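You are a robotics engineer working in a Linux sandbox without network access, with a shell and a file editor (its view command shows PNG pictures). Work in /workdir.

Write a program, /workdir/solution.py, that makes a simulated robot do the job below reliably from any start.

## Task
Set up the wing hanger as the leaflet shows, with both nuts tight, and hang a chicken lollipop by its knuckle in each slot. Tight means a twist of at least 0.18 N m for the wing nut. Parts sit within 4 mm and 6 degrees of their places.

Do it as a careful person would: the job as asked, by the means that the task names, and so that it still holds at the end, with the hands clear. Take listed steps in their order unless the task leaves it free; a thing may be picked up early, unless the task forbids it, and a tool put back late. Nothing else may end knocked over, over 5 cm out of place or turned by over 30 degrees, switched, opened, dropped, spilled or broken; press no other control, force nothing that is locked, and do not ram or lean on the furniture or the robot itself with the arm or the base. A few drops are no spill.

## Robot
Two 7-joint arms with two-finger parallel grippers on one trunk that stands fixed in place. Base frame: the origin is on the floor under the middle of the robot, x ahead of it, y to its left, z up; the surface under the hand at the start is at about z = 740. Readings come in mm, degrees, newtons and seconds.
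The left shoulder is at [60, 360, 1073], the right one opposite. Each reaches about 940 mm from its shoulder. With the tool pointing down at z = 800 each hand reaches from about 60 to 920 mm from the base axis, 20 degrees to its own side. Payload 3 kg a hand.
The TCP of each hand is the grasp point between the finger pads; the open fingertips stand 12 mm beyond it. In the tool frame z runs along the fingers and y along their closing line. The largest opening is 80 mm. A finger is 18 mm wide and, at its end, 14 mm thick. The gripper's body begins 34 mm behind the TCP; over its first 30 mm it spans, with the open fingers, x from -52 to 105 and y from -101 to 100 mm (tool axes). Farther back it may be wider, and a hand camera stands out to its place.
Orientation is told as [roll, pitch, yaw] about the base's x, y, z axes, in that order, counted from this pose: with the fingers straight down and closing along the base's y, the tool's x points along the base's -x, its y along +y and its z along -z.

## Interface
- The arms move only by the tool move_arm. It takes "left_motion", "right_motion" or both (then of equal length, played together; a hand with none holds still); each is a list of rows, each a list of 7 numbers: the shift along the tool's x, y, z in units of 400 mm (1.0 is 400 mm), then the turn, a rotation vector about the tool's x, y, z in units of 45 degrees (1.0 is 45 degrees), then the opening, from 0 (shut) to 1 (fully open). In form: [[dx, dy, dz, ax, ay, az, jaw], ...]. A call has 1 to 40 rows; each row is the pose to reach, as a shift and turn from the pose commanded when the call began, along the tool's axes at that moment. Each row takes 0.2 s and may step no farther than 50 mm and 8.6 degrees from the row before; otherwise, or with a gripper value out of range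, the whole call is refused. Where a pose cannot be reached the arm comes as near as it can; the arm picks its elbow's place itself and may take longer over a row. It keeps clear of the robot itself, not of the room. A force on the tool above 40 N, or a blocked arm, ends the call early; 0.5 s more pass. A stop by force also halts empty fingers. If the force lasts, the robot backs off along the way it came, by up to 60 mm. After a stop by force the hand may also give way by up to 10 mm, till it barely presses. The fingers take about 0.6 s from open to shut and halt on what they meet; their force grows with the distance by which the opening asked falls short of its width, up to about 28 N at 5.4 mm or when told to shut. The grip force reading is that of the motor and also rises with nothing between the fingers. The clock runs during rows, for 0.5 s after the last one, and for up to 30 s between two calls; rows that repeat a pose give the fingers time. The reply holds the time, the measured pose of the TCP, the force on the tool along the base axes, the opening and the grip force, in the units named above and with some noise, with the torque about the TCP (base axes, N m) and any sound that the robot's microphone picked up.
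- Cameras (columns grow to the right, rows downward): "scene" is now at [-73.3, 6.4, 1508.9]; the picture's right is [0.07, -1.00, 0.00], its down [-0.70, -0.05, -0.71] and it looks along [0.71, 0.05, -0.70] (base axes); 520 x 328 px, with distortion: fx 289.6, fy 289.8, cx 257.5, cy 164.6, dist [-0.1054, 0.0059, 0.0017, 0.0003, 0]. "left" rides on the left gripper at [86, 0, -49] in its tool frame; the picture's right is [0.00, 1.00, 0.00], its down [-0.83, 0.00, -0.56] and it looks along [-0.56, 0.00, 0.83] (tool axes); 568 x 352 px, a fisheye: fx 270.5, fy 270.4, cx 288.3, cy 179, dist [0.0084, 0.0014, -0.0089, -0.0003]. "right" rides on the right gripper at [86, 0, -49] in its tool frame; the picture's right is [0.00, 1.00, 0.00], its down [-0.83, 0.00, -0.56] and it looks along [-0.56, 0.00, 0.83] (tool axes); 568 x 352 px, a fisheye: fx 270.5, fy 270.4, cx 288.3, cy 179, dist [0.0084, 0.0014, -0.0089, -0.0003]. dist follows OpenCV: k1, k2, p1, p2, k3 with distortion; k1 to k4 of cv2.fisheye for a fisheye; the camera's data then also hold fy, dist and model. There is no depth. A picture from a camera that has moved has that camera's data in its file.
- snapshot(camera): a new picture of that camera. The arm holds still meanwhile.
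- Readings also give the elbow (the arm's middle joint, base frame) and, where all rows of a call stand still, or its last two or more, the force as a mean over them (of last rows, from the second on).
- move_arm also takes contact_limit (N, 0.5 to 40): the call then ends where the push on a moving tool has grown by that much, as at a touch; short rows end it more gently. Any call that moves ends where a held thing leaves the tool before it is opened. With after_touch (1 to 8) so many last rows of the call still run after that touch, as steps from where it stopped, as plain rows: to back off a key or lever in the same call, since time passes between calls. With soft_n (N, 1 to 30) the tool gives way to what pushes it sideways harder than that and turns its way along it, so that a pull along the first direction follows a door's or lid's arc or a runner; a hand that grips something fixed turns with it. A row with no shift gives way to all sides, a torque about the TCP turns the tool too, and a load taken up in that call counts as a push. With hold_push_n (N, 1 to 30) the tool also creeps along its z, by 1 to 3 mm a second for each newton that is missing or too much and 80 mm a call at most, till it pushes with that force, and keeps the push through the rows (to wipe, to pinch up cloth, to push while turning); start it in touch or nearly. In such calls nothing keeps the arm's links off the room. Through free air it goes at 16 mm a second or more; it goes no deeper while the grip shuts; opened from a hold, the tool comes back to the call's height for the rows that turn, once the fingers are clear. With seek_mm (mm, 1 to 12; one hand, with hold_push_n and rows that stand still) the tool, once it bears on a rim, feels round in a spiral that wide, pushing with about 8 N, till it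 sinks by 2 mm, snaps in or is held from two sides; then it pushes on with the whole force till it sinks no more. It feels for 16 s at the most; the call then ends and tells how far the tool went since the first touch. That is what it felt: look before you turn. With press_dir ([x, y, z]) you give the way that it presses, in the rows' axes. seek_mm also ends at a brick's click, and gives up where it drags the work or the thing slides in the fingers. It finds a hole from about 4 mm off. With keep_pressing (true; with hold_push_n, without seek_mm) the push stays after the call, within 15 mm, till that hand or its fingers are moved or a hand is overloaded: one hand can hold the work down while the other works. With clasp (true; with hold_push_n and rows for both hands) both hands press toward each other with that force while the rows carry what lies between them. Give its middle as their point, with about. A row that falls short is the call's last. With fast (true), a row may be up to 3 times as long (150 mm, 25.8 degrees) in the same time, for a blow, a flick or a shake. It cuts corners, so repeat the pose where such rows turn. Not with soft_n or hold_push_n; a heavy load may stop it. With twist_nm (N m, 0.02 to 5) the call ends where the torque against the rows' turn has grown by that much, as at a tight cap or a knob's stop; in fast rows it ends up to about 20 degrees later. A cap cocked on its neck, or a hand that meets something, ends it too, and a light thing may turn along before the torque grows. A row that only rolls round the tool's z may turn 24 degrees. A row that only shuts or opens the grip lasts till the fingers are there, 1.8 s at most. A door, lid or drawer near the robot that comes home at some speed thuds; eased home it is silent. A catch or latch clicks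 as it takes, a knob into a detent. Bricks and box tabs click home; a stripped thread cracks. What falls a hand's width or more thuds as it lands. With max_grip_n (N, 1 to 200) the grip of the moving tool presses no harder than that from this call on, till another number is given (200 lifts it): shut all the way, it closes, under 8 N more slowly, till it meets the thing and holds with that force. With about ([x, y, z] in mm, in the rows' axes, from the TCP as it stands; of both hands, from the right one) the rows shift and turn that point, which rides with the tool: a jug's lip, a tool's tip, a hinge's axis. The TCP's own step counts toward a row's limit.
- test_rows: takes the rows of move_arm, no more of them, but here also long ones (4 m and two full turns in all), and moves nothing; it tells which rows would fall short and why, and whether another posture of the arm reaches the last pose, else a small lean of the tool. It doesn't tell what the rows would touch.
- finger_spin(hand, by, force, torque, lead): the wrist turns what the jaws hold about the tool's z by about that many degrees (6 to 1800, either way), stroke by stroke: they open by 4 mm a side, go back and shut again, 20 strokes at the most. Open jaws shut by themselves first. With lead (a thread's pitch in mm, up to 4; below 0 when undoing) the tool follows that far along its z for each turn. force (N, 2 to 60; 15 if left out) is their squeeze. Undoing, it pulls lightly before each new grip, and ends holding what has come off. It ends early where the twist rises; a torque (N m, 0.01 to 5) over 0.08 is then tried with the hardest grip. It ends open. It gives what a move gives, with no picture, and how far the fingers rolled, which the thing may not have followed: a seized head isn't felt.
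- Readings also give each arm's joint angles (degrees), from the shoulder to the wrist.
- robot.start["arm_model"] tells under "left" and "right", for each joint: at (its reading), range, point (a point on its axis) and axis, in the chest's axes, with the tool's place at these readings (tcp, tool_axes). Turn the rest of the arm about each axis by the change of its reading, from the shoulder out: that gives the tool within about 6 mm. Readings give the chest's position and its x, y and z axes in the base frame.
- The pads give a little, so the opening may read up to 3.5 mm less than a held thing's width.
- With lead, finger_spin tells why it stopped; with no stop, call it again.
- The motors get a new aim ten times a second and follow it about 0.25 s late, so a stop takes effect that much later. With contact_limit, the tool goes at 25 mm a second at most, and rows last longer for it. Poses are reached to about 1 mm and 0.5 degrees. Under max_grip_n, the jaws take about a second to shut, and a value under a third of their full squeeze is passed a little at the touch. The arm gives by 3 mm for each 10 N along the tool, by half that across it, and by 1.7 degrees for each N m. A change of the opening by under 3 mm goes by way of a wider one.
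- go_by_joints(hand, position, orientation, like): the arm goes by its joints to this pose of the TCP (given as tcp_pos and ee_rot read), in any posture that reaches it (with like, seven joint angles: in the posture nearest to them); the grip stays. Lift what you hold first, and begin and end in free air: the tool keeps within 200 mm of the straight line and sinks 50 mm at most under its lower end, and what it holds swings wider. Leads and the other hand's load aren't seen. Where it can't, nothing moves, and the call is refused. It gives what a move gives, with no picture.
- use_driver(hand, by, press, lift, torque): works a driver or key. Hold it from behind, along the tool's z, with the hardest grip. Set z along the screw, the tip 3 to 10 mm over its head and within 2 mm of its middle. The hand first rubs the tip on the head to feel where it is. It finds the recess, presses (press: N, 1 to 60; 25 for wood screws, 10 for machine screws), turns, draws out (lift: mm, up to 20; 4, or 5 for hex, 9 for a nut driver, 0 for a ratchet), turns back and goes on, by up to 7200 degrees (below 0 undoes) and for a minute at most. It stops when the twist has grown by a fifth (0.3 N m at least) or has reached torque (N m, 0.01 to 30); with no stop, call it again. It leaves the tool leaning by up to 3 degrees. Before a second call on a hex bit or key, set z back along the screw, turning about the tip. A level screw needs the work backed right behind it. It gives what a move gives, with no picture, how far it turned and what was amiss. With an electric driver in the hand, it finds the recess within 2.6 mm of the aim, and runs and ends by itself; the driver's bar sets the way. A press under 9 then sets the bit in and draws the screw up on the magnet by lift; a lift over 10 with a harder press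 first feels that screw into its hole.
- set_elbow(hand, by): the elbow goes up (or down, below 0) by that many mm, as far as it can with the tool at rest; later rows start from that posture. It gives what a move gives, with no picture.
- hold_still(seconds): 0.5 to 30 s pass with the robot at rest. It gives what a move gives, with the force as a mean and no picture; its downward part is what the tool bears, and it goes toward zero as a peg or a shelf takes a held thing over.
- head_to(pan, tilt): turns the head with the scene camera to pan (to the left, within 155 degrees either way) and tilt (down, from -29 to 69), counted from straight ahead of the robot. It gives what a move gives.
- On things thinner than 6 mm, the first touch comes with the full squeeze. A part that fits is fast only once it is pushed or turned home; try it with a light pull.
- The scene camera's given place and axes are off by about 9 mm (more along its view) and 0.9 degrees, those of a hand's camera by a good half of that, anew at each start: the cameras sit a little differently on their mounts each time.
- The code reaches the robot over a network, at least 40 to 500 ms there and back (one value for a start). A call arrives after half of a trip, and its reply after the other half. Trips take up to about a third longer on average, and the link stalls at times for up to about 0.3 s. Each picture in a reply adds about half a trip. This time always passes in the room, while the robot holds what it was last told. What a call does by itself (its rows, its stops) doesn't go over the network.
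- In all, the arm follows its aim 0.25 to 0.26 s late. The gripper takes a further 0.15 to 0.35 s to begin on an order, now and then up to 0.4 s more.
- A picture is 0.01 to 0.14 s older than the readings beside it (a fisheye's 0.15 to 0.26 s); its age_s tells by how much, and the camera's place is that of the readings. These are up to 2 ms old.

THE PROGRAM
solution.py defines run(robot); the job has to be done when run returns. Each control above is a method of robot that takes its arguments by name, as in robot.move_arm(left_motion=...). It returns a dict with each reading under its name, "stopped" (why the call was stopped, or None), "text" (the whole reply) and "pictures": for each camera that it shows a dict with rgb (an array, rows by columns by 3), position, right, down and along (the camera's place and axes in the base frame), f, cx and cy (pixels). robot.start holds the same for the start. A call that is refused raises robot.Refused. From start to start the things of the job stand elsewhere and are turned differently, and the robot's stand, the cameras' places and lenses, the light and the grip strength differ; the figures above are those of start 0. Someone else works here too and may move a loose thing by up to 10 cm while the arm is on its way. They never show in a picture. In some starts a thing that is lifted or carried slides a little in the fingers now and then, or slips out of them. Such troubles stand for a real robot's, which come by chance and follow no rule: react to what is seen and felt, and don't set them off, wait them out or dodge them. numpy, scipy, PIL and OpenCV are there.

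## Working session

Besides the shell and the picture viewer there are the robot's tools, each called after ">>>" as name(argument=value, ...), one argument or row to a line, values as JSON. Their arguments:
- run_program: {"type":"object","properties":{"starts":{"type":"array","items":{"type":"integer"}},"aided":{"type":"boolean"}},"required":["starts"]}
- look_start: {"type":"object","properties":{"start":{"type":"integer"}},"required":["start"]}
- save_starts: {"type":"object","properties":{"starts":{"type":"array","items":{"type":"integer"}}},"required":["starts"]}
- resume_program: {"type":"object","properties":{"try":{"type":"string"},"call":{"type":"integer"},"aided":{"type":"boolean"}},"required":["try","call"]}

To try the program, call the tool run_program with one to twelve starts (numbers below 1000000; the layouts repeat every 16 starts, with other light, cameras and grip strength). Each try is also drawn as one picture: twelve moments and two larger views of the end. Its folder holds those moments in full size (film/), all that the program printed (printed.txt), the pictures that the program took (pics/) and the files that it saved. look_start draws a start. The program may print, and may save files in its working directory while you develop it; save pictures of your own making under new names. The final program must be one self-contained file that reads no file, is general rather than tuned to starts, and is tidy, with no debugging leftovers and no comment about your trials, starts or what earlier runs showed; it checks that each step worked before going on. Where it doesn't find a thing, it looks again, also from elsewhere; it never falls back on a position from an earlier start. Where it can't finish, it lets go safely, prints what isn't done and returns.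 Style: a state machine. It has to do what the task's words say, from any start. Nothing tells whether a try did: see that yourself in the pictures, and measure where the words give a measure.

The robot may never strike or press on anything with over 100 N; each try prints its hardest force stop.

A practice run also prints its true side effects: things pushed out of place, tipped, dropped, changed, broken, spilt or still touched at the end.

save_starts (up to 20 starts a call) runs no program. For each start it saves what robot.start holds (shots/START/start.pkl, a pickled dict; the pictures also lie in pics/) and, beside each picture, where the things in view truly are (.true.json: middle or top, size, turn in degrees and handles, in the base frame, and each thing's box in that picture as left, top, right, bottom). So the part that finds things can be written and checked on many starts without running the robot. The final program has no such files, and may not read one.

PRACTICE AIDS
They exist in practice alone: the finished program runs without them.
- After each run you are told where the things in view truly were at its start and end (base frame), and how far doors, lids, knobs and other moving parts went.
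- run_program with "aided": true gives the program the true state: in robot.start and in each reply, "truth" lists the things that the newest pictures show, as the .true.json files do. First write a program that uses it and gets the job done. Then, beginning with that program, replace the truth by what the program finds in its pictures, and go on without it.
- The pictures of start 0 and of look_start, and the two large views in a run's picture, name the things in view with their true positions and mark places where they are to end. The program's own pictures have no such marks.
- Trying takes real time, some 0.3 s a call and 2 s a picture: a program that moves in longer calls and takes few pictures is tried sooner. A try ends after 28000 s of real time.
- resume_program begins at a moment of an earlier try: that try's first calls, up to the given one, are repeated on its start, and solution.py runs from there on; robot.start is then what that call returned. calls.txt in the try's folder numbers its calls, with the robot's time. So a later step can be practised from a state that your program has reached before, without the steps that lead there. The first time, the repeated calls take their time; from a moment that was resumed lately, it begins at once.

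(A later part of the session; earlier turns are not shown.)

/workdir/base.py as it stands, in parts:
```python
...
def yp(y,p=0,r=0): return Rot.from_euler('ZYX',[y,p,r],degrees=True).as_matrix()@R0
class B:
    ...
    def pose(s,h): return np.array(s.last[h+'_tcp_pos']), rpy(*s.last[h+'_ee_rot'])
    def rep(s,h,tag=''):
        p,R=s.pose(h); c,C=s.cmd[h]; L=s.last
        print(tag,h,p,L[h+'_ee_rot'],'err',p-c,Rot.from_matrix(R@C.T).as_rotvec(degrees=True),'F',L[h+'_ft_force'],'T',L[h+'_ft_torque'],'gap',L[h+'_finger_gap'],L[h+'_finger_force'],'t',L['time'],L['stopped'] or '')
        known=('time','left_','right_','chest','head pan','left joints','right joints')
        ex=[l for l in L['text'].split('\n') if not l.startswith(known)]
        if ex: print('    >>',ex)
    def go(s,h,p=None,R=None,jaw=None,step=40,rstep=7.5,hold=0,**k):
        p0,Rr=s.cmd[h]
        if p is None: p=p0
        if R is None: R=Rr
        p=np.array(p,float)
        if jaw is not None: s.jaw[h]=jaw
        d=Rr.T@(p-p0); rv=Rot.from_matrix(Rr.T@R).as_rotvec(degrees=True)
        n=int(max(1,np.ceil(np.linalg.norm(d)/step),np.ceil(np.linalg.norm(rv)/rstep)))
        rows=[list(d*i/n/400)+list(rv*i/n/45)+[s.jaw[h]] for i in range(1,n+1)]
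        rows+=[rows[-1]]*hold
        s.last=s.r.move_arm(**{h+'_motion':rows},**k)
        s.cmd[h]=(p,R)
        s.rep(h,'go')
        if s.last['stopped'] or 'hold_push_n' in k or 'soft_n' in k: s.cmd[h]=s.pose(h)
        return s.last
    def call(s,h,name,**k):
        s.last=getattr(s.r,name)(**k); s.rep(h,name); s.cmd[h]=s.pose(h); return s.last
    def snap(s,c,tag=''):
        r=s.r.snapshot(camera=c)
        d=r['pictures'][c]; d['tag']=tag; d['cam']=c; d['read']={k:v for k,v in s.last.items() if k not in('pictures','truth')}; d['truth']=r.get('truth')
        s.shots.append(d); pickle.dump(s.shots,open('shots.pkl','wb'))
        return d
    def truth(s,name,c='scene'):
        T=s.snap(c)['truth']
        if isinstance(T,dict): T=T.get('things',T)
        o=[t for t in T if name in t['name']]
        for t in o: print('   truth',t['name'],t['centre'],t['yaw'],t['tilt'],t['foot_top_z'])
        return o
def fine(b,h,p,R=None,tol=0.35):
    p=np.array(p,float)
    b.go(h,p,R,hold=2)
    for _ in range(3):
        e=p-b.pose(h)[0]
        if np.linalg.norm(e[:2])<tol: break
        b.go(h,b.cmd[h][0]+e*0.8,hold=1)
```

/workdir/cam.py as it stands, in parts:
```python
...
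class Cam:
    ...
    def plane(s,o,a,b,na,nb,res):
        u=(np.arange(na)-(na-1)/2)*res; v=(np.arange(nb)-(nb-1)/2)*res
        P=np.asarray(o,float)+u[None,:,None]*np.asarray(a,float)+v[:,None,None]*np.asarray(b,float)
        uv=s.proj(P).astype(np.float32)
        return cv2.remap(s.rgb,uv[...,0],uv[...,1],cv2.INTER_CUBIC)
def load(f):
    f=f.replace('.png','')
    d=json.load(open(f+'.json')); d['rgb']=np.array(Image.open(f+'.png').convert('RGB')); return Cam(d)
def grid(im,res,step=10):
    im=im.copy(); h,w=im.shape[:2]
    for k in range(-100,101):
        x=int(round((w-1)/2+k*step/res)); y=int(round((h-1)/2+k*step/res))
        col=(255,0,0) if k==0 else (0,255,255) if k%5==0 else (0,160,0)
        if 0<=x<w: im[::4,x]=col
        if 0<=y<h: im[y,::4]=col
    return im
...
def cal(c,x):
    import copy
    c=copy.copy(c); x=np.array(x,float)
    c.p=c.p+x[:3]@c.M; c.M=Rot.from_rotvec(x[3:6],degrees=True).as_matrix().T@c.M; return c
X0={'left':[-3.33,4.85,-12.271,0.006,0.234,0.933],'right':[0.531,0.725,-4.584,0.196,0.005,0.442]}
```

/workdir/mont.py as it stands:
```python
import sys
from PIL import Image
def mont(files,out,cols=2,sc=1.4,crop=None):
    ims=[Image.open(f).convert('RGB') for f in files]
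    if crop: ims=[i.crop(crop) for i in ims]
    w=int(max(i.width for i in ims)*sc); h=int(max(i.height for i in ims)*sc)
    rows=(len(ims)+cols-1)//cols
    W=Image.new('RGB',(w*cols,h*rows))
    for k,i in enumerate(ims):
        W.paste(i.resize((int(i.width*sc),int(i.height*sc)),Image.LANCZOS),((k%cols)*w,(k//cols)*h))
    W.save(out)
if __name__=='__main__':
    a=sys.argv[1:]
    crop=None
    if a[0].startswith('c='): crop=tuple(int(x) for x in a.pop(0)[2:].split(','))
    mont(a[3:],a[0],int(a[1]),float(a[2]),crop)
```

View /workdir/v/a.png

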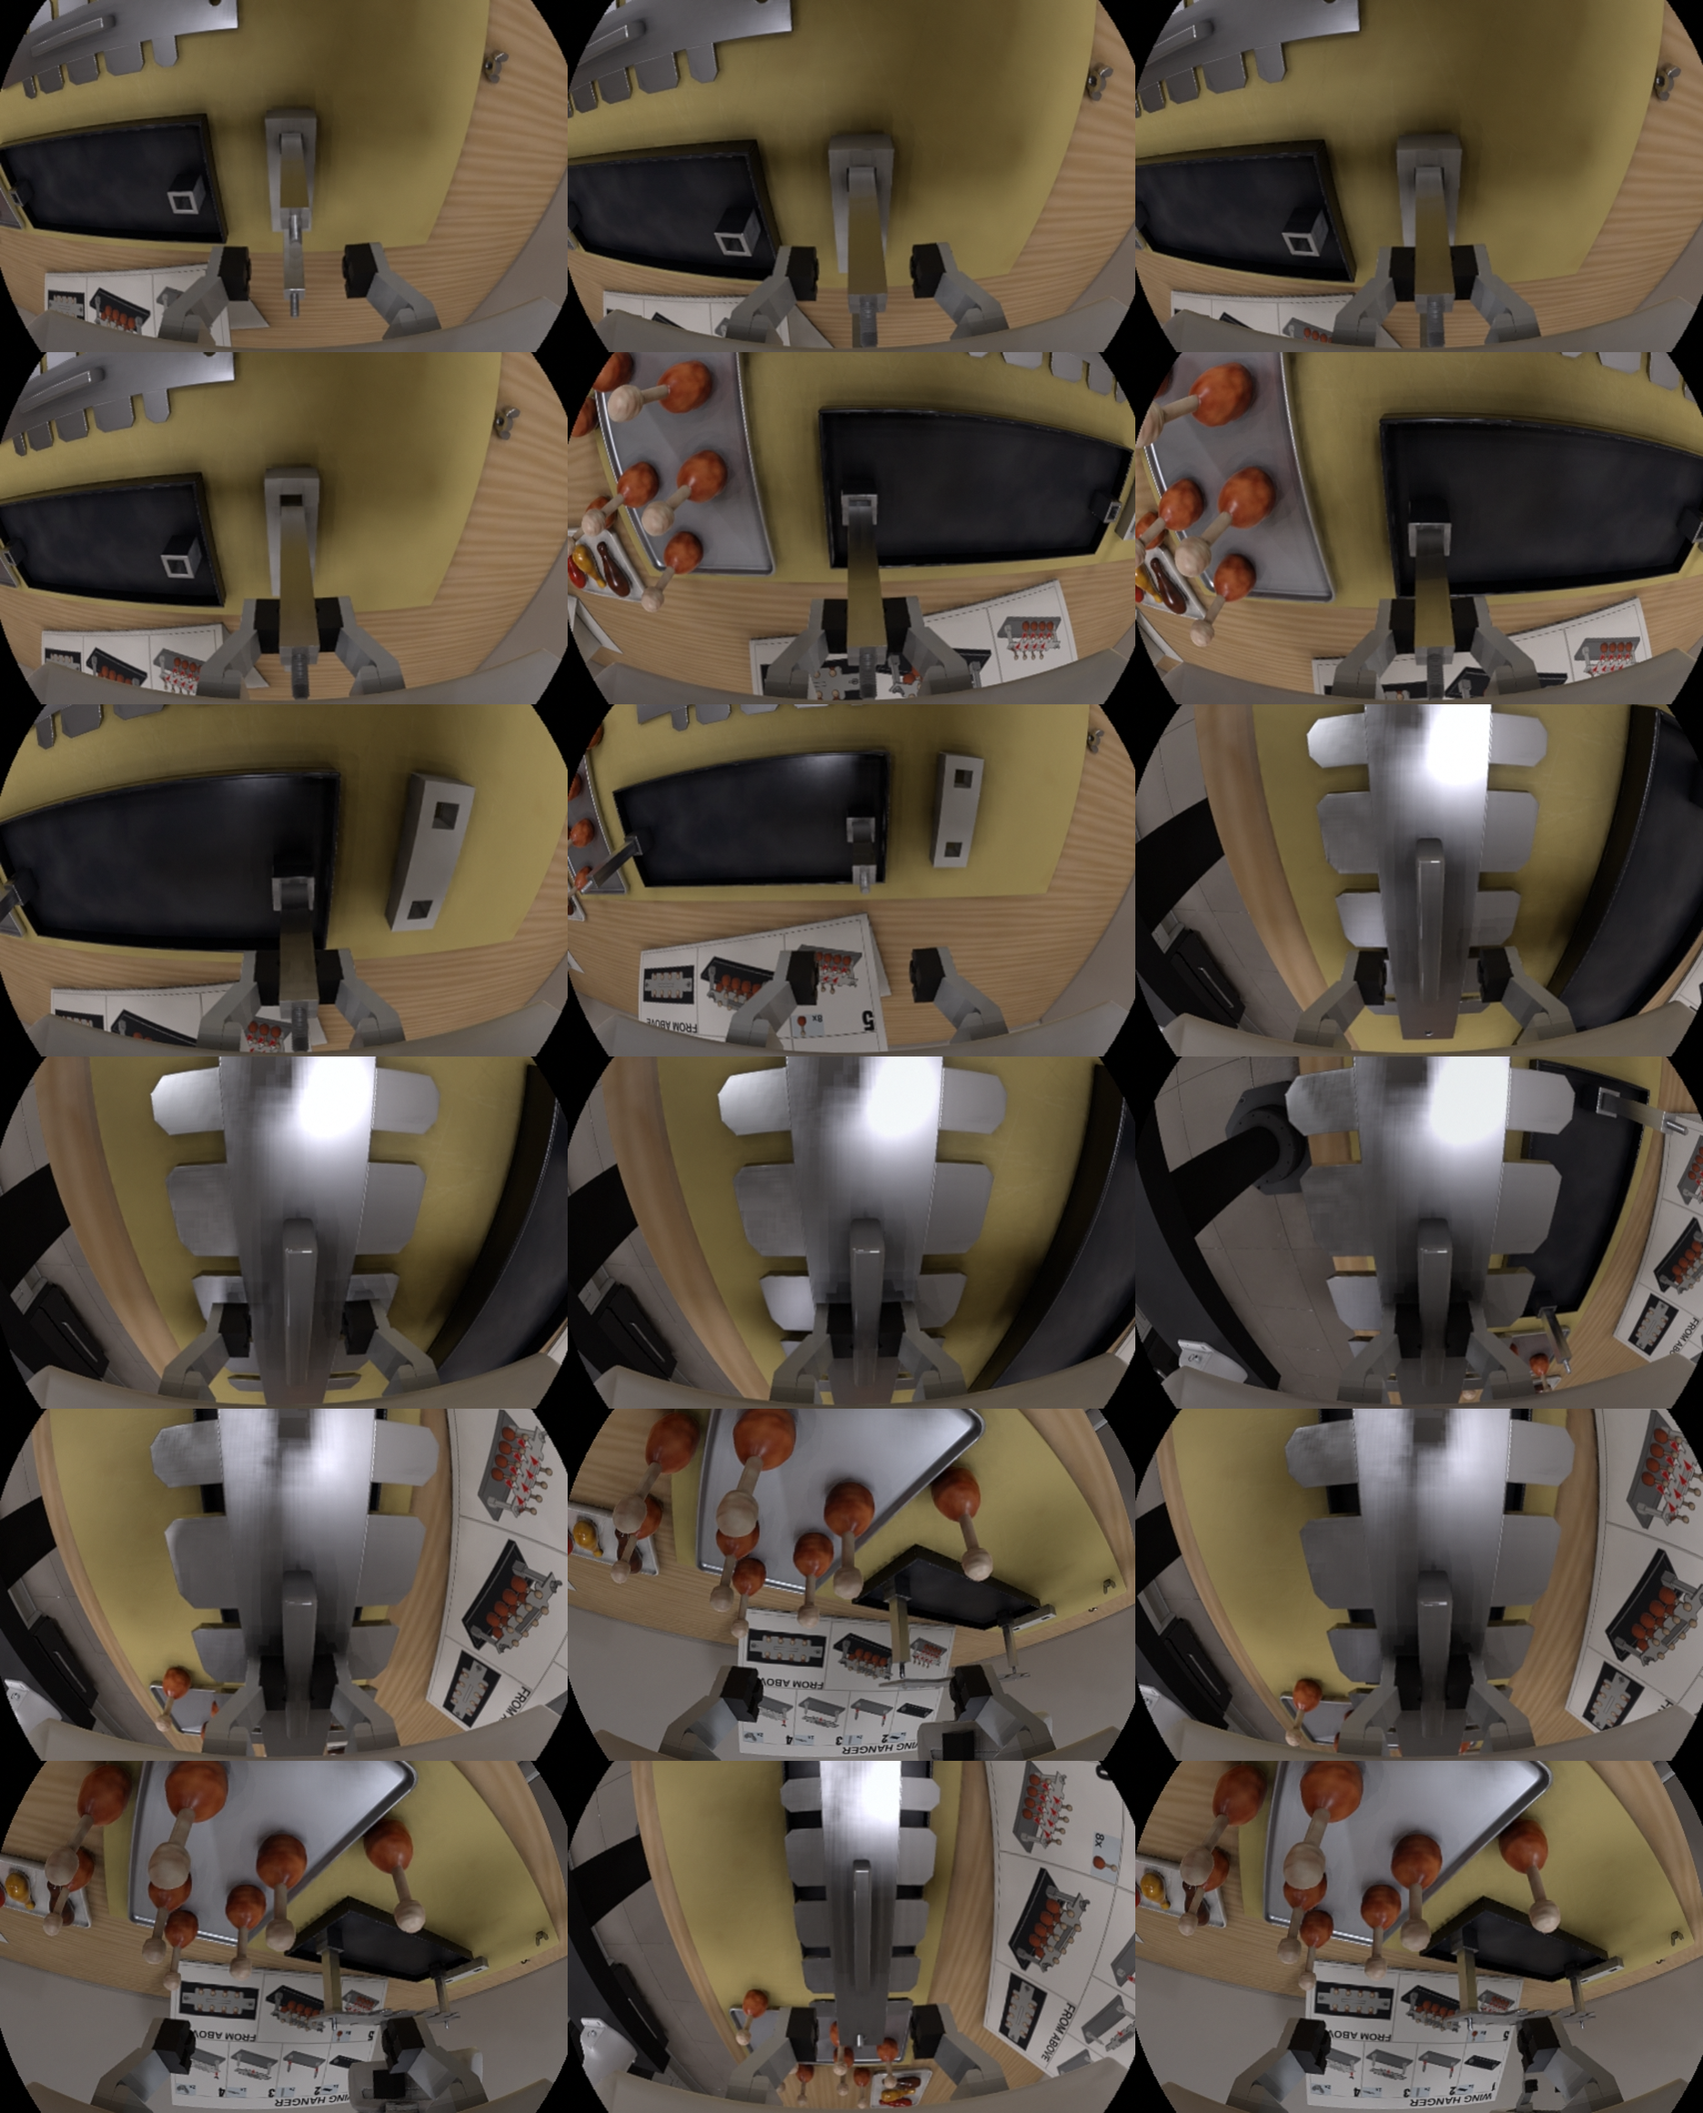

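```bash
cd /workdir; python3 - <<'E'
s=open('base.py').read()
a=s.index("    def rep("); b=s.index("    def go(")
s=s[:a]+'''    def rep(s,h,tag=''):
        p,R=s.pose(h); L=s.last
        if not getattr(s,'quiet',0): print(tag,h[0],p,L[h+'_ee_rot'],'F',L[h+'_ft_force'],'T',L[h+'_ft_torque'],'gap',L[h+'_finger_gap'],L[h+'_finger_force'],'t',L['time'])
        known=('time','left_','right_','chest','head pan','left joints','right joints')
        ex=[l[:400] for l in L['text'].split('\\n') if not l.startswith(known)]
        if ex: print('    >>',ex)
'''+s[b:]
s=s.replace("    b.go(h,p,R,hold=2)\n","    b.quiet=1; b.go(h,p,R,hold=2)\n")
s+="    b.quiet=0; b.rep(h,'fine')\n"
s=s.replace("if s.last['stopped'] or","if s.last['stopped'] or 'out of reach' in s.last['text'] or")
open('base.py','w').write(s)
E
tail -3 runs/006_start0/calls.txt
cat > solution.py <<'E'
import sys; sys.path.insert(0,'/workdir')
from base import *
def run(robot):
    b=B(robot)
    b.go('right',[520,-121,900],yp(0))
    b.go('right',[490,-121,830],yp(0),hold=3); b.snap('right','lol')
    b.go('right',[520,-121,810],yp(0,-10),hold=3); b.snap('right','lol')
    b.go('right',[450,-400,1050],yp(0))
    h='left'
    b.go(h,[542,283,950],yp(-59),jaw=.6)
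    b.go(h,[542,283,775],yp(-59),hold=3); b.snap(h,'nut')
    u=np.array([np.cos(np.radians(-59)),np.sin(np.radians(-59)),0])
    b.go(h,np.array([542,283,770])-30*u,yp(-59),hold=3,jaw=1); b.snap(h,'nut')
    b.go(h,np.array([542,283,775])+55*u,yp(-59),hold=3); b.snap(h,'nut')
    b.go(h,[542,283,800],yp(-59))
    b.go(h,[542,283,800],yp(31),jaw=.5)
    fine(b,h,[542,283,773]); b.snap(h,'nut')
    b.go(h,jaw=0); b.snap(h,'held')
    b.go(h,[542,283,920],hold=3); b.snap(h,'held')
    b.go(h,[730,185,920],yp(0))
    fine(b,h,[729.7,185,898]); b.truth('nut',h)
    b.go(h,b.cmd[h][0]+[0,0,-12],step=1,contact_limit=3); b.truth('nut',h)
    b.call(h,'finger_spin',hand=h,by=360,lead=1.0); b.truth('nut',h)
    b.call(h,'finger_spin',hand=h,by=720,lead=1.0); b.truth('nut',h)
E
```

```text
82 90.0 s move_arm
83 90.1 s snapshot
84 90.2 s snapshot
```

>>> resume_program(
  try="runs/006_start0",
  call=82,
  aided=true,
)

```text
start 0: the program ran to its end; ended at 229 s after 36 calls; force stops 0; side effects: none; picture: runs/007_start0/film.png
truly, at the start (base frame, mm): hanger post middle [685.0, 275.0, 808.0], turned -90.0 degrees; hanger post middle [755.0, 275.0, 808.0], turned -90.0 degrees; slotted rail middle [580.0, 100.0, 761.0], turned -90.0 degrees; chicken lollipop middle [603.0, -252.0, 796.0], turned 78.0 degrees; chicken lollipop middle [629.0, -311.0, 792.0], turned 30.0 degrees; chicken lollipop middle [704.0, -250.0, 796.0], turned -90.0 degrees; chicken lollipop middle [735.0, -349.0, 782.0], turned -114.0 degrees; chicken lollipop middle [584.0, -121.0, 792.0], turned -141.0 degrees; chicken lollipop middle [637.0, -180.0, 796.0], turned -90.0 degrees; chicken lollipop middle [704.0, -180.0, 796.0], turned -90.0 degrees; chicken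 lollipop middle [775.0, -227.0, 796.0], turned -87.0 degrees; wing nut middle [542.0, 283.0, 760.0], turned -149.0 degrees; wing nut middle [615.0, 459.0, 747.0], turned 179.0 degrees; steel dish middle [670.0, -215.0, 756.0], turned -90.0 degrees; yellow prep board middle [670.0, 60.0, 755.0], turned -90.0 degrees; drip pan middle [730.0, 60.0, 766.0], turned -90.0 degrees
truly, at the end (base frame, mm): hanger post middle [733.0, -66.0, 812.0], turned -89.0 degrees; hanger post middle [730.0, 185.0, 812.0], turned -91.0 degrees; slotted rail middle [732.0, 59.0, 865.0], turned -89.0 degrees; chicken lollipop middle [603.0, -252.0, 796.0], turned 78.0 degrees; chicken lollipop middle [629.0, -311.0, 792.0], turned 30.0 degrees; chicken lollipop middle [703.0, -250.0, 796.0], turned -90.0 degrees; chicken lollipop middle [735.0, -349.0, 782.0], turned -114.0 degrees; chicken lollipop middle [584.0, -121.0, 792.0], turned -141.0 degrees; chicken lollipop middle [636.0, -180.0, 796.0], turned -90.0 degrees; chicken lollipop middle [703.0, -180.0, 796.0], turned -90.0 degrees; chicken lollipop middle [775.0, -227.0, 796.0], turned -87.0 degrees; wing nut middle [730.0, 185.0, 872.0], turned -180.0 degrees; wing nut middle [615.0, 459.0, 747.0], turned 179.0 degrees; drip pan middle [731.0, 60.0, 766.0], turned -89.0 degrees; yellow prep board middle [670.0, 60.0, 755.0], turned -90.0 degrees; leaflet middle [994.0, 10.0, 873.0], turned -77.0 degrees
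0.04, 0.0] gap 80.3 0.2 t 94.6
go r [ 520.9 -121.   810.2] [0.2, -9.9, -0.2] F [-0.1, -0.4, 0.6] T [0.02, 0.0, 0.04] gap 80.3 0.2 t 96.4
go r [ 449.1 -398.9 1049.1] [0.2, -0.3, -0.2] F [0.0, 0.2, 0.3] T [-0.02, 0.0, 0.01] gap 80.3 0.1 t 99.1
go l [541.7 284.8 950.6] [0.0, -0.1, -58.8] F [0.1, 1.2, 0.3] T [-0.04, 0.0, 0.01] gap 47.7 0.0 t 101.4
go l [540.8 282.9 776.1] [0.1, 0.1, -58.9] F [-0.3, 0.0, 0.2] T [-0.02, 0.0, 0.01] gap 47.7 0.1 t 103.6
go l [525.  309.3 770.8] [0.1, 0.1, -58.9] F [-1.0, -0.2, 0.5] T [0.03, 0.03, 0.0] gap 80.0 0.0 t 105.1
go l [569.5 235.4 776.7] [0.1, 0.1, -58.9] F [-0.4, -0.3, 0.5] T [-0.01, 0.0, 0.0] gap 80.0 0.1 t 107.0
go l [540.  283.3 802.6] [0.1, 0.1, -58.9] F [-1.1, -0.1, -0.6] T [0.02, 0.02, -0.01] gap 80.0 0.0 t 108.3
go l [541.4 283.3 801.5] [-0.1, 0.1, 31.1] F [0.0, 0.2, -0.4] T [0.02, 0.0, -0.02] gap 39.8 0.1 t 111.5
fine l [542.5 282.2 773. ] [-0.1, 0.0, 30.9] F [0.4, 0.1, -0.2] T [0.01, 0.02, 0.0] gap 39.8 0.0 t 115.7
go l [542.4 282.2 772.9] [-0.1, 0.1, 30.9] F [0.8, 0.7, 0.0] T [0.03, 0.01, 0.0] gap 3.5 27.8 t 117.0
go l [541.8 283.5 921.9] [-0.1, 0.0, 30.9] F [-1.0, -0.1, -0.7] T [0.01, 0.01, 0.0] gap 3.5 28.2 t 119.1
go l [730.4 184.1 920.4] [0.3, 0.1, -0.1] F [-0.2, 0.2, -1.0] T [-0.01, -0.02, 0.02] gap 3.5 28.4 t 121.0
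fine l [728.9 186.  898. ] [0.3, 0.0, 0.0] F [-0.2, 0.0, 0.6] T [0.0, 0.01, 0.03] gap 3.5 27.8 t 125.2
   truth wing nut [729.0, 186.0, 885.0] -180.0 0 [875.0, 895.0]
   truth wing nut [615.0, 459.0, 747.0] 179.0 96 [734.0, 759.0]
go l [729.7 185.8 891.9] [0.3, 0.0, 0.0] F [0.4, -0.1, 0.6] T [0.01, 0.0, 0.02] gap 3.5 28.0 t 127.7
    >> ["stopped in row 9 (left hand): the force on the tool changed by as much as was asked; the commanded pose now lies on the row's line, as far along as the tool got"]
   truth wing nut [730.0, 186.0, 879.0] -180.0 0 [869.0, 889.0]
   truth wing nut [615.0, 459.0, 747.0] 179.0 96 [734.0, 759.0]
finger_spin l [728.8 186.  890.6] [0.2, -0.3, -179.7] F [-0.6, -0.2, 0.4] T [-0.01, 0.04, -0.01] gap 50.0 0.1 t 158.1
    >> ['fingers rolled: 360.0', 'strokes: 3']
   truth wing nut [729.0, 184.0, 874.0] -179.0 0 [864.0, 884.0]
   truth wing nut [615.0, 459.0, 747.0] 179.0 96 [734.0, 759.0]
finger_spin l [729.9 184.2 889.3] [0.4, -0.2, -179.4] F [0.4, 0.2, 0.0] T [0.0, -0.03, 0.0] gap 49.6 0.0 t 228.4
    >> ['fingers rolled: 720.0', 'strokes: 5']
   truth wing nut [730.0, 185.0, 872.0] -180.0 0 [862.0, 882.0]
   truth wing nut [615.0, 459.0, 747.0] 179.0 96 [734.0, 759.0]
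```

```bash
cd /workdir; python3 -c "
from cam import *
import pickle
S=pickle.load(open('runs/007_start0/shots.pkl','rb'))
C=[cal(Cam(s),X0[s['cam']]) for s in S]
print([s['tag'] for s in S])
def face(c,o,n=500,res=.1):
    o=np.array(o,float); d=o-c.p; d/=np.linalg.norm(d); a=np.cross(d,[0,0,1]); a/=np.linalg.norm(a); b=np.cross(d,a)
    print(np.degrees(np.arcsin(-d[2])),np.linalg.norm(o-c.p))
    return grid(c.plane(o,a,b,n,n,res),res,5)
def vert(c,o,w,h,res):
    o=np.array(o,float); d=o-c.p; a=np.cross(d,[0,0,1]); a/=np.linalg.norm(a)
    return grid(c.plane(o,a,[0,0,-1],w,h,res),res,5)
r1=np.hstack([vert(C[2],[542,283,760],500,500,.1),vert(C[3],[542,283,760],500,500,.1),face(C[4],[542,283,760])])
r2=np.hstack([vert(C[0],[584,-121,790],500,1000,.1),vert(C[1],[584,-121,790],500,1000,.1),np.vstack([face(C[8],[729.7,185,875]),face(C[11],[730,185,870])])])
Image.fromarray(np.vstack([r1,r2])).save('v/a.png')
"; python3 mont.py v/b.png 3 1.1 $(ls runs/007_start0/pics/*left.png | tail -n 7 | sed -n '1,4p;6,7p')
```

```text
['lol', 'lol', 'nut', 'nut', 'nut', 'nut', 'held', 'held', '', '', '', '']
66.75172737294092 86.49715654837163
43.54147292398659 124.05281048415614
42.63306369258693 120.24857755146047
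```

View /workdir/v/a.png

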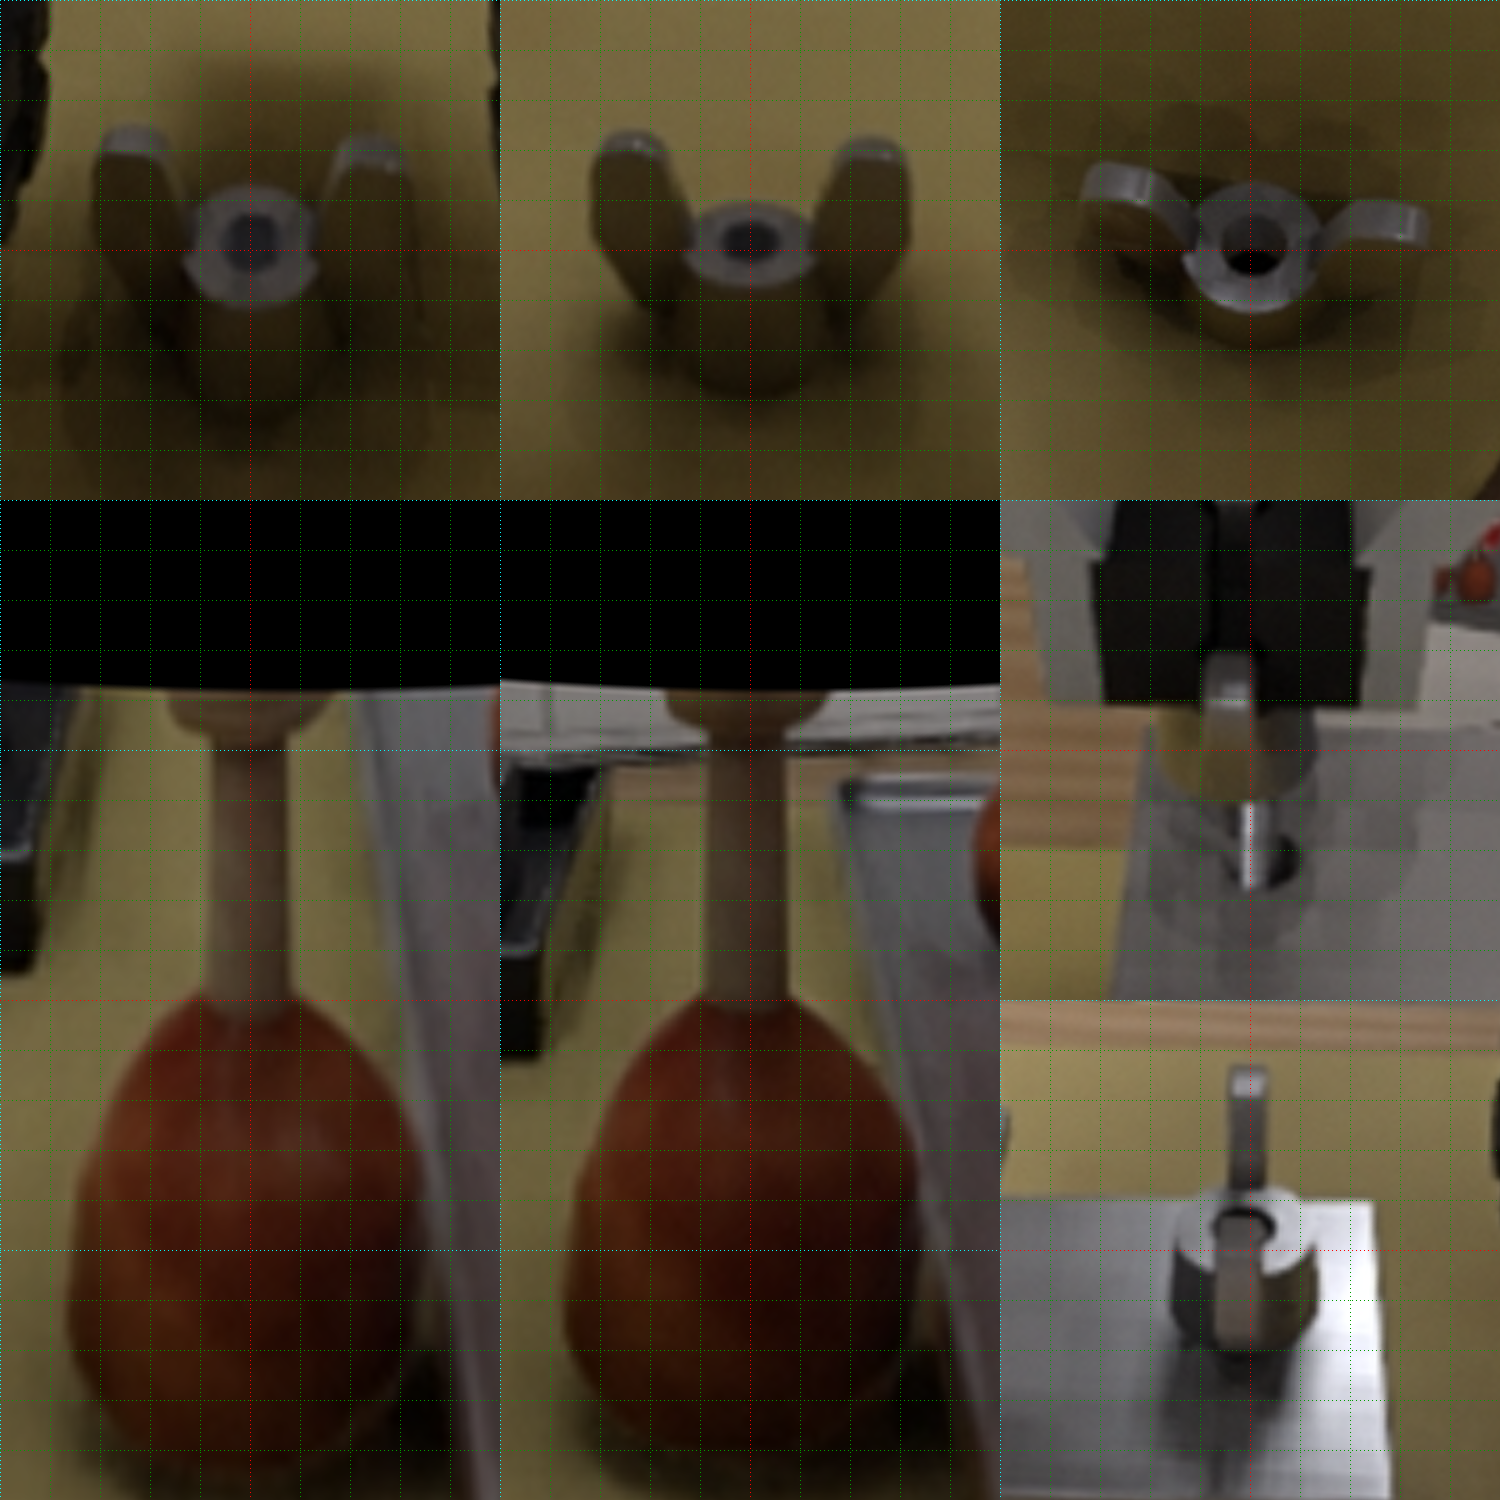

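View /workdir/v/b.png

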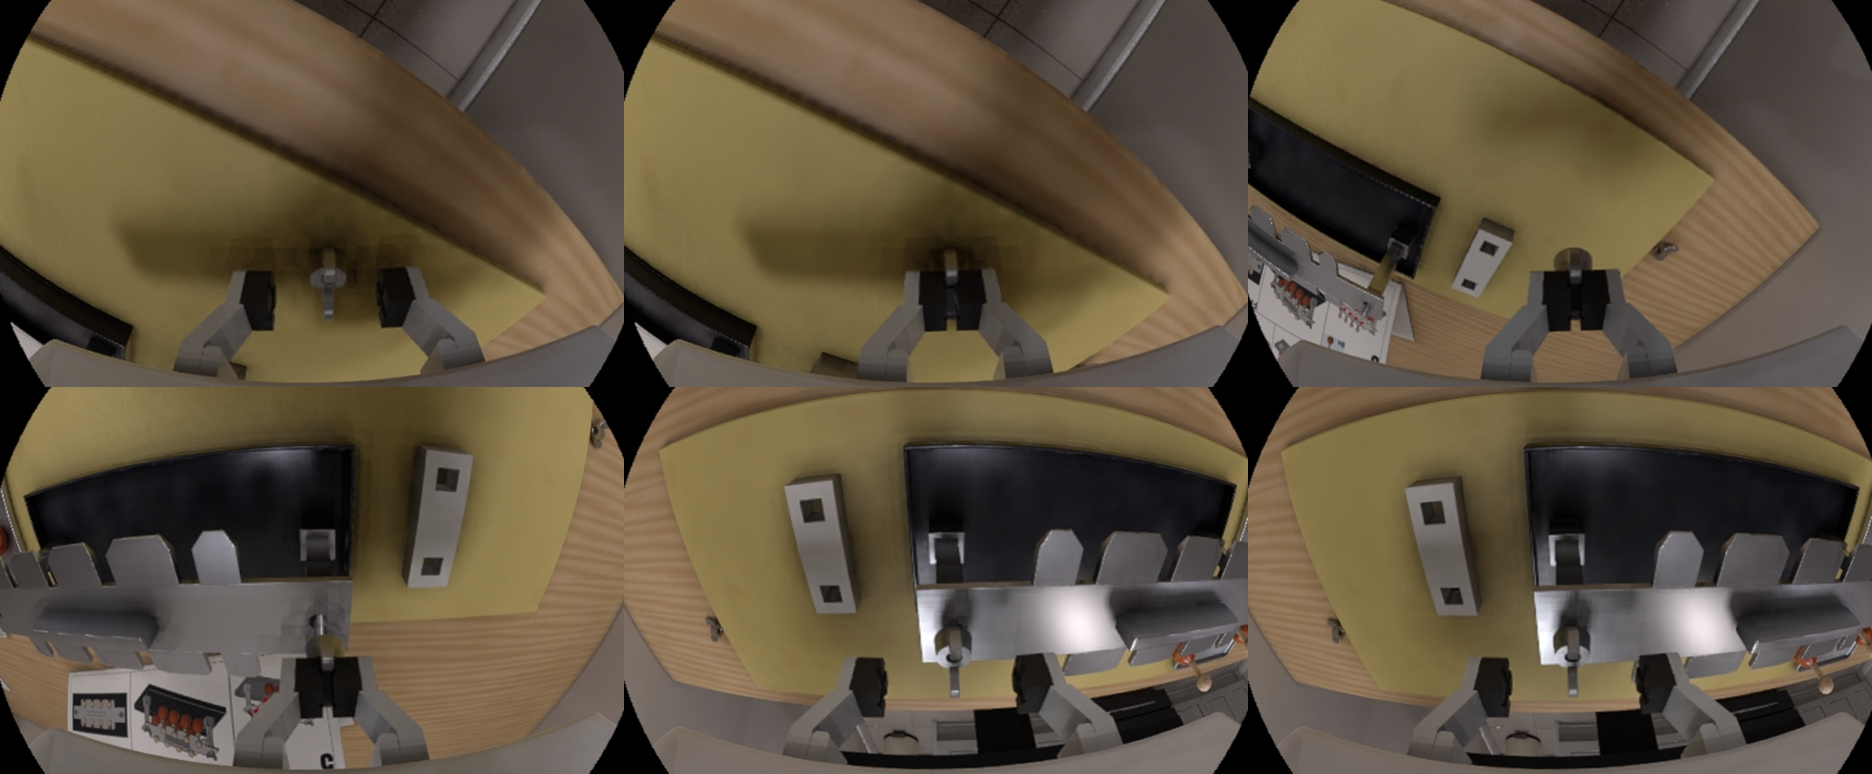

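```bash
cd /workdir; tail -3 runs/007_start0/calls.txt
cat > solution.py <<'E'
import sys; sys.path.insert(0,'/workdir')
from base import *
def run(robot):
    b=B(robot); h='left'
    print(robot.start['text'][-330:])
    t0=time.time()
    def rows(a0,a1,j,step=22.5):
        n=int(np.ceil(abs(a1-a0)/step)); return [[0,0,0,0,0,(a0+(a1-a0)*i/n)/45,j] for i in range(1,n+1)]
    def play(r,**k):
        b.last=robot.move_arm(left_motion=r,**k); b.rep(h,'play'); b.cmd[h]=b.pose(h)
    play(rows(0,-179,.5))
    fine(b,h,[730,185,886]); b.truth('nut',h)
    for k in range(12):
        play([[0,0,0,0,0,0,0]],max_grip_n=12)
        play(rows(0,180,0),twist_nm=0.1)
        print(b.last['left_joint angles'],time.time()-t0)
        if b.last['stopped']: break
        play([[0,0,0,0,0,0,.5]]+rows(0,-180,.5))
        if k%2: b.truth('nut',h)
        b.go(h,[730,185,886-k*.5])
    b.truth('',h)
    play([[0,0,0,0,0,0,0]],max_grip_n=200)
    for k in range(8):
        play(rows(0,2,0,1)+[[0,0,0,0,0,2/45,0]]*3)
    b.truth('nut',h)
    print(time.time()-t0)
E
```

```text
116 158.2 s snapshot
117 228.4 s finger_spin
118 228.5 s snapshot
```

>>> resume_program(
  try="runs/007_start0",
  call=117,
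  aided=true,
)

```text
start 0: the program ran to its end; ended at 270 s after 71 calls; force stops 0; side effects: none; picture: runs/008_start0/film.png
truly, at the start (base frame, mm): hanger post middle [685.0, 275.0, 808.0], turned -90.0 degrees; hanger post middle [755.0, 275.0, 808.0], turned -90.0 degrees; slotted rail middle [580.0, 100.0, 761.0], turned -90.0 degrees; chicken lollipop middle [603.0, -252.0, 796.0], turned 78.0 degrees; chicken lollipop middle [629.0, -311.0, 792.0], turned 30.0 degrees; chicken lollipop middle [704.0, -250.0, 796.0], turned -90.0 degrees; chicken lollipop middle [735.0, -349.0, 782.0], turned -114.0 degrees; chicken lollipop middle [584.0, -121.0, 792.0], turned -141.0 degrees; chicken lollipop middle [637.0, -180.0, 796.0], turned -90.0 degrees; chicken lollipop middle [704.0, -180.0, 796.0], turned -90.0 degrees; chicken lollipop middle [775.0, -227.0, 796.0], turned -87.0 degrees; wing nut middle [542.0, 283.0, 760.0], turned -149.0 degrees; wing nut middle [615.0, 459.0, 747.0], turned 179.0 degrees; steel dish middle [670.0, -215.0, 756.0], turned -90.0 degrees; yellow prep board middle [670.0, 60.0, 755.0], turned -90.0 degrees; drip pan middle [730.0, 60.0, 766.0], turned -90.0 degrees
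truly, at the end (base frame, mm): hanger post middle [741.0, -106.0, 812.0], turned -88.0 degrees; hanger post middle [734.0, 143.0, 812.0], turned -88.0 degrees; slotted rail middle [738.0, 19.0, 865.0], turned -88.0 degrees; chicken lollipop middle [603.0, -252.0, 796.0], turned 78.0 degrees; chicken lollipop middle [629.0, -311.0, 792.0], turned 30.0 degrees; chicken lollipop middle [703.0, -250.0, 796.0], turned -90.0 degrees; chicken lollipop middle [735.0, -349.0, 782.0], turned -114.0 degrees; chicken lollipop middle [584.0, -121.0, 792.0], turned -141.0 degrees; chicken lollipop middle [636.0, -180.0, 796.0], turned -90.0 degrees; chicken lollipop middle [703.0, -180.0, 796.0], turned -90.0 degrees; chicken lollipop middle [775.0, -227.0, 796.0], turned -87.0 degrees; wing nut middle [734.0, 143.0, 874.0], turned 19.0 degrees; wing nut middle [615.0, 459.0, 747.0], turned 179.0 degrees; yellow prep board middle [670.0, 60.0, 755.0], turned -90.0 degrees; drip pan middle [738.0, 19.0, 766.0], turned -88.0 degrees; leaflet middle [994.0, 10.0, 873.0], turned -77.0 degrees
.0, 0.1, 129.8] F [0.3, 0.1, -0.4] T [-0.01, 0.02, -0.06] gap 40.1 0.1 t 253.8
   truth wing nut [734.0, 143.0, 874.0] 19.0 0 [864.0, 884.0]
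   truth wing nut [615.0, 459.0, 747.0] 179.0 96 [734.0, 759.0]
go l [729.4 185.  880.1] [0.0, 0.1, 129.4] F [-0.1, -0.4, -0.1] T [0.0, 0.0, 0.01] gap 0.1 0.0 t 256.7
   truth hanger post [741.0, -106.0, 812.0] -88.0 0 [754.0, 871.0]
   truth hanger post [734.0, 143.0, 812.0] -88.0 0 [754.0, 871.0]
   truth slotted rail [738.0, 19.0, 865.0] -88.0 0 [854.0, 876.0]
   truth chicken lollipop [603.0, -252.0, 796.0] 78.0 0 [754.0, 838.0]
   truth chicken lollipop [629.0, -311.0, 792.0] 30.0 0 [750.0, 834.0]
   truth chicken lollipop [703.0, -250.0, 796.0] -90.0 0 [754.0, 838.0]
   truth chicken lollipop [735.0, -349.0, 782.0] -114.0 0 [740.0, 824.0]
   truth chicken lollipop [584.0, -121.0, 792.0] -141.0 0 [750.0, 834.0]
   truth chicken lollipop [636.0, -180.0, 796.0] -90.0 0 [754.0, 838.0]
   truth chicken lollipop [703.0, -180.0, 796.0] -90.0 0 [754.0, 838.0]
   truth chicken lollipop [775.0, -227.0, 796.0] -87.0 0 [754.0, 838.0]
   truth wing nut [734.0, 143.0, 874.0] 19.0 0 [864.0, 884.0]
   truth wing nut [615.0, 459.0, 747.0] 179.0 96 [734.0, 759.0]
   truth yellow prep board [670.0, 60.0, 755.0] -90.0 0 [740.0, 770.0]
   truth drip pan [738.0, 19.0, 766.0] -88.0 0 [750.0, 782.0]
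   truth leaflet [994.0, 10.0, 873.0] -77.0 0 [740.0, 1005.0]
play l [729.4 185.  880.1] [0.0, 0.1, 129.4] F [0.4, -0.5, 0.3] T [0.01, -0.01, -0.02] gap 0.1 0.1 t 257.6
play l [729.4 184.9 880.1] [0.0, 0.2, 127.3] F [0.5, 0.1, -0.2] T [0.01, 0.03, 0.0] gap 0.1 0.1 t 259.2
play l [729.3 184.8 880.1] [0.0, 0.1, 125.2] F [-0.9, 0.0, -0.5] T [0.03, -0.02, -0.01] gap 0.1 0.0 t 260.8
play l [729.8 184.5 880.9] [0.0, 0.1, 123.4] F [0.1, 0.1, 0.1] T [-0.01, 0.01, -0.01] gap 0.1 0.0 t 262.4
play l [729.7 184.4 880.8] [0.0, 0.1, 121.4] F [0.1, 0.7, 0.7] T [0.0, 0.0, -0.03] gap 0.1 0.0 t 264.0
play l [729.7 184.2 880.7] [0.0, 0.1, 119.5] F [0.1, 0.6, 1.0] T [-0.03, -0.01, -0.03] gap 0.1 0.0 t 265.6
play l [729.4 184.7 880.5] [0.1, 0.1, 117.3] F [-0.4, -0.2, 0.7] T [-0.01, 0.02, 0.0] gap 0.1 0.0 t 267.2
play l [729.4 184.5 880.4] [0.1, 0.1, 115.4] F [-0.3, -0.6, -0.4] T [-0.01, 0.0, 0.0] gap 0.1 0.1 t 268.8
play l [729.4 184.5 879.6] [0.1, 0.1, 113.5] F [-0.6, 0.3, 0.7] T [0.03, 0.0, -0.02] gap 0.1 0.1 t 270.3
   truth wing nut [734.0, 143.0, 874.0] 19.0 0 [864.0, 884.0]
   truth wing nut [615.0, 459.0, 747.0] 179.0 96 [734.0, 759.0]
125.3594241142273
```

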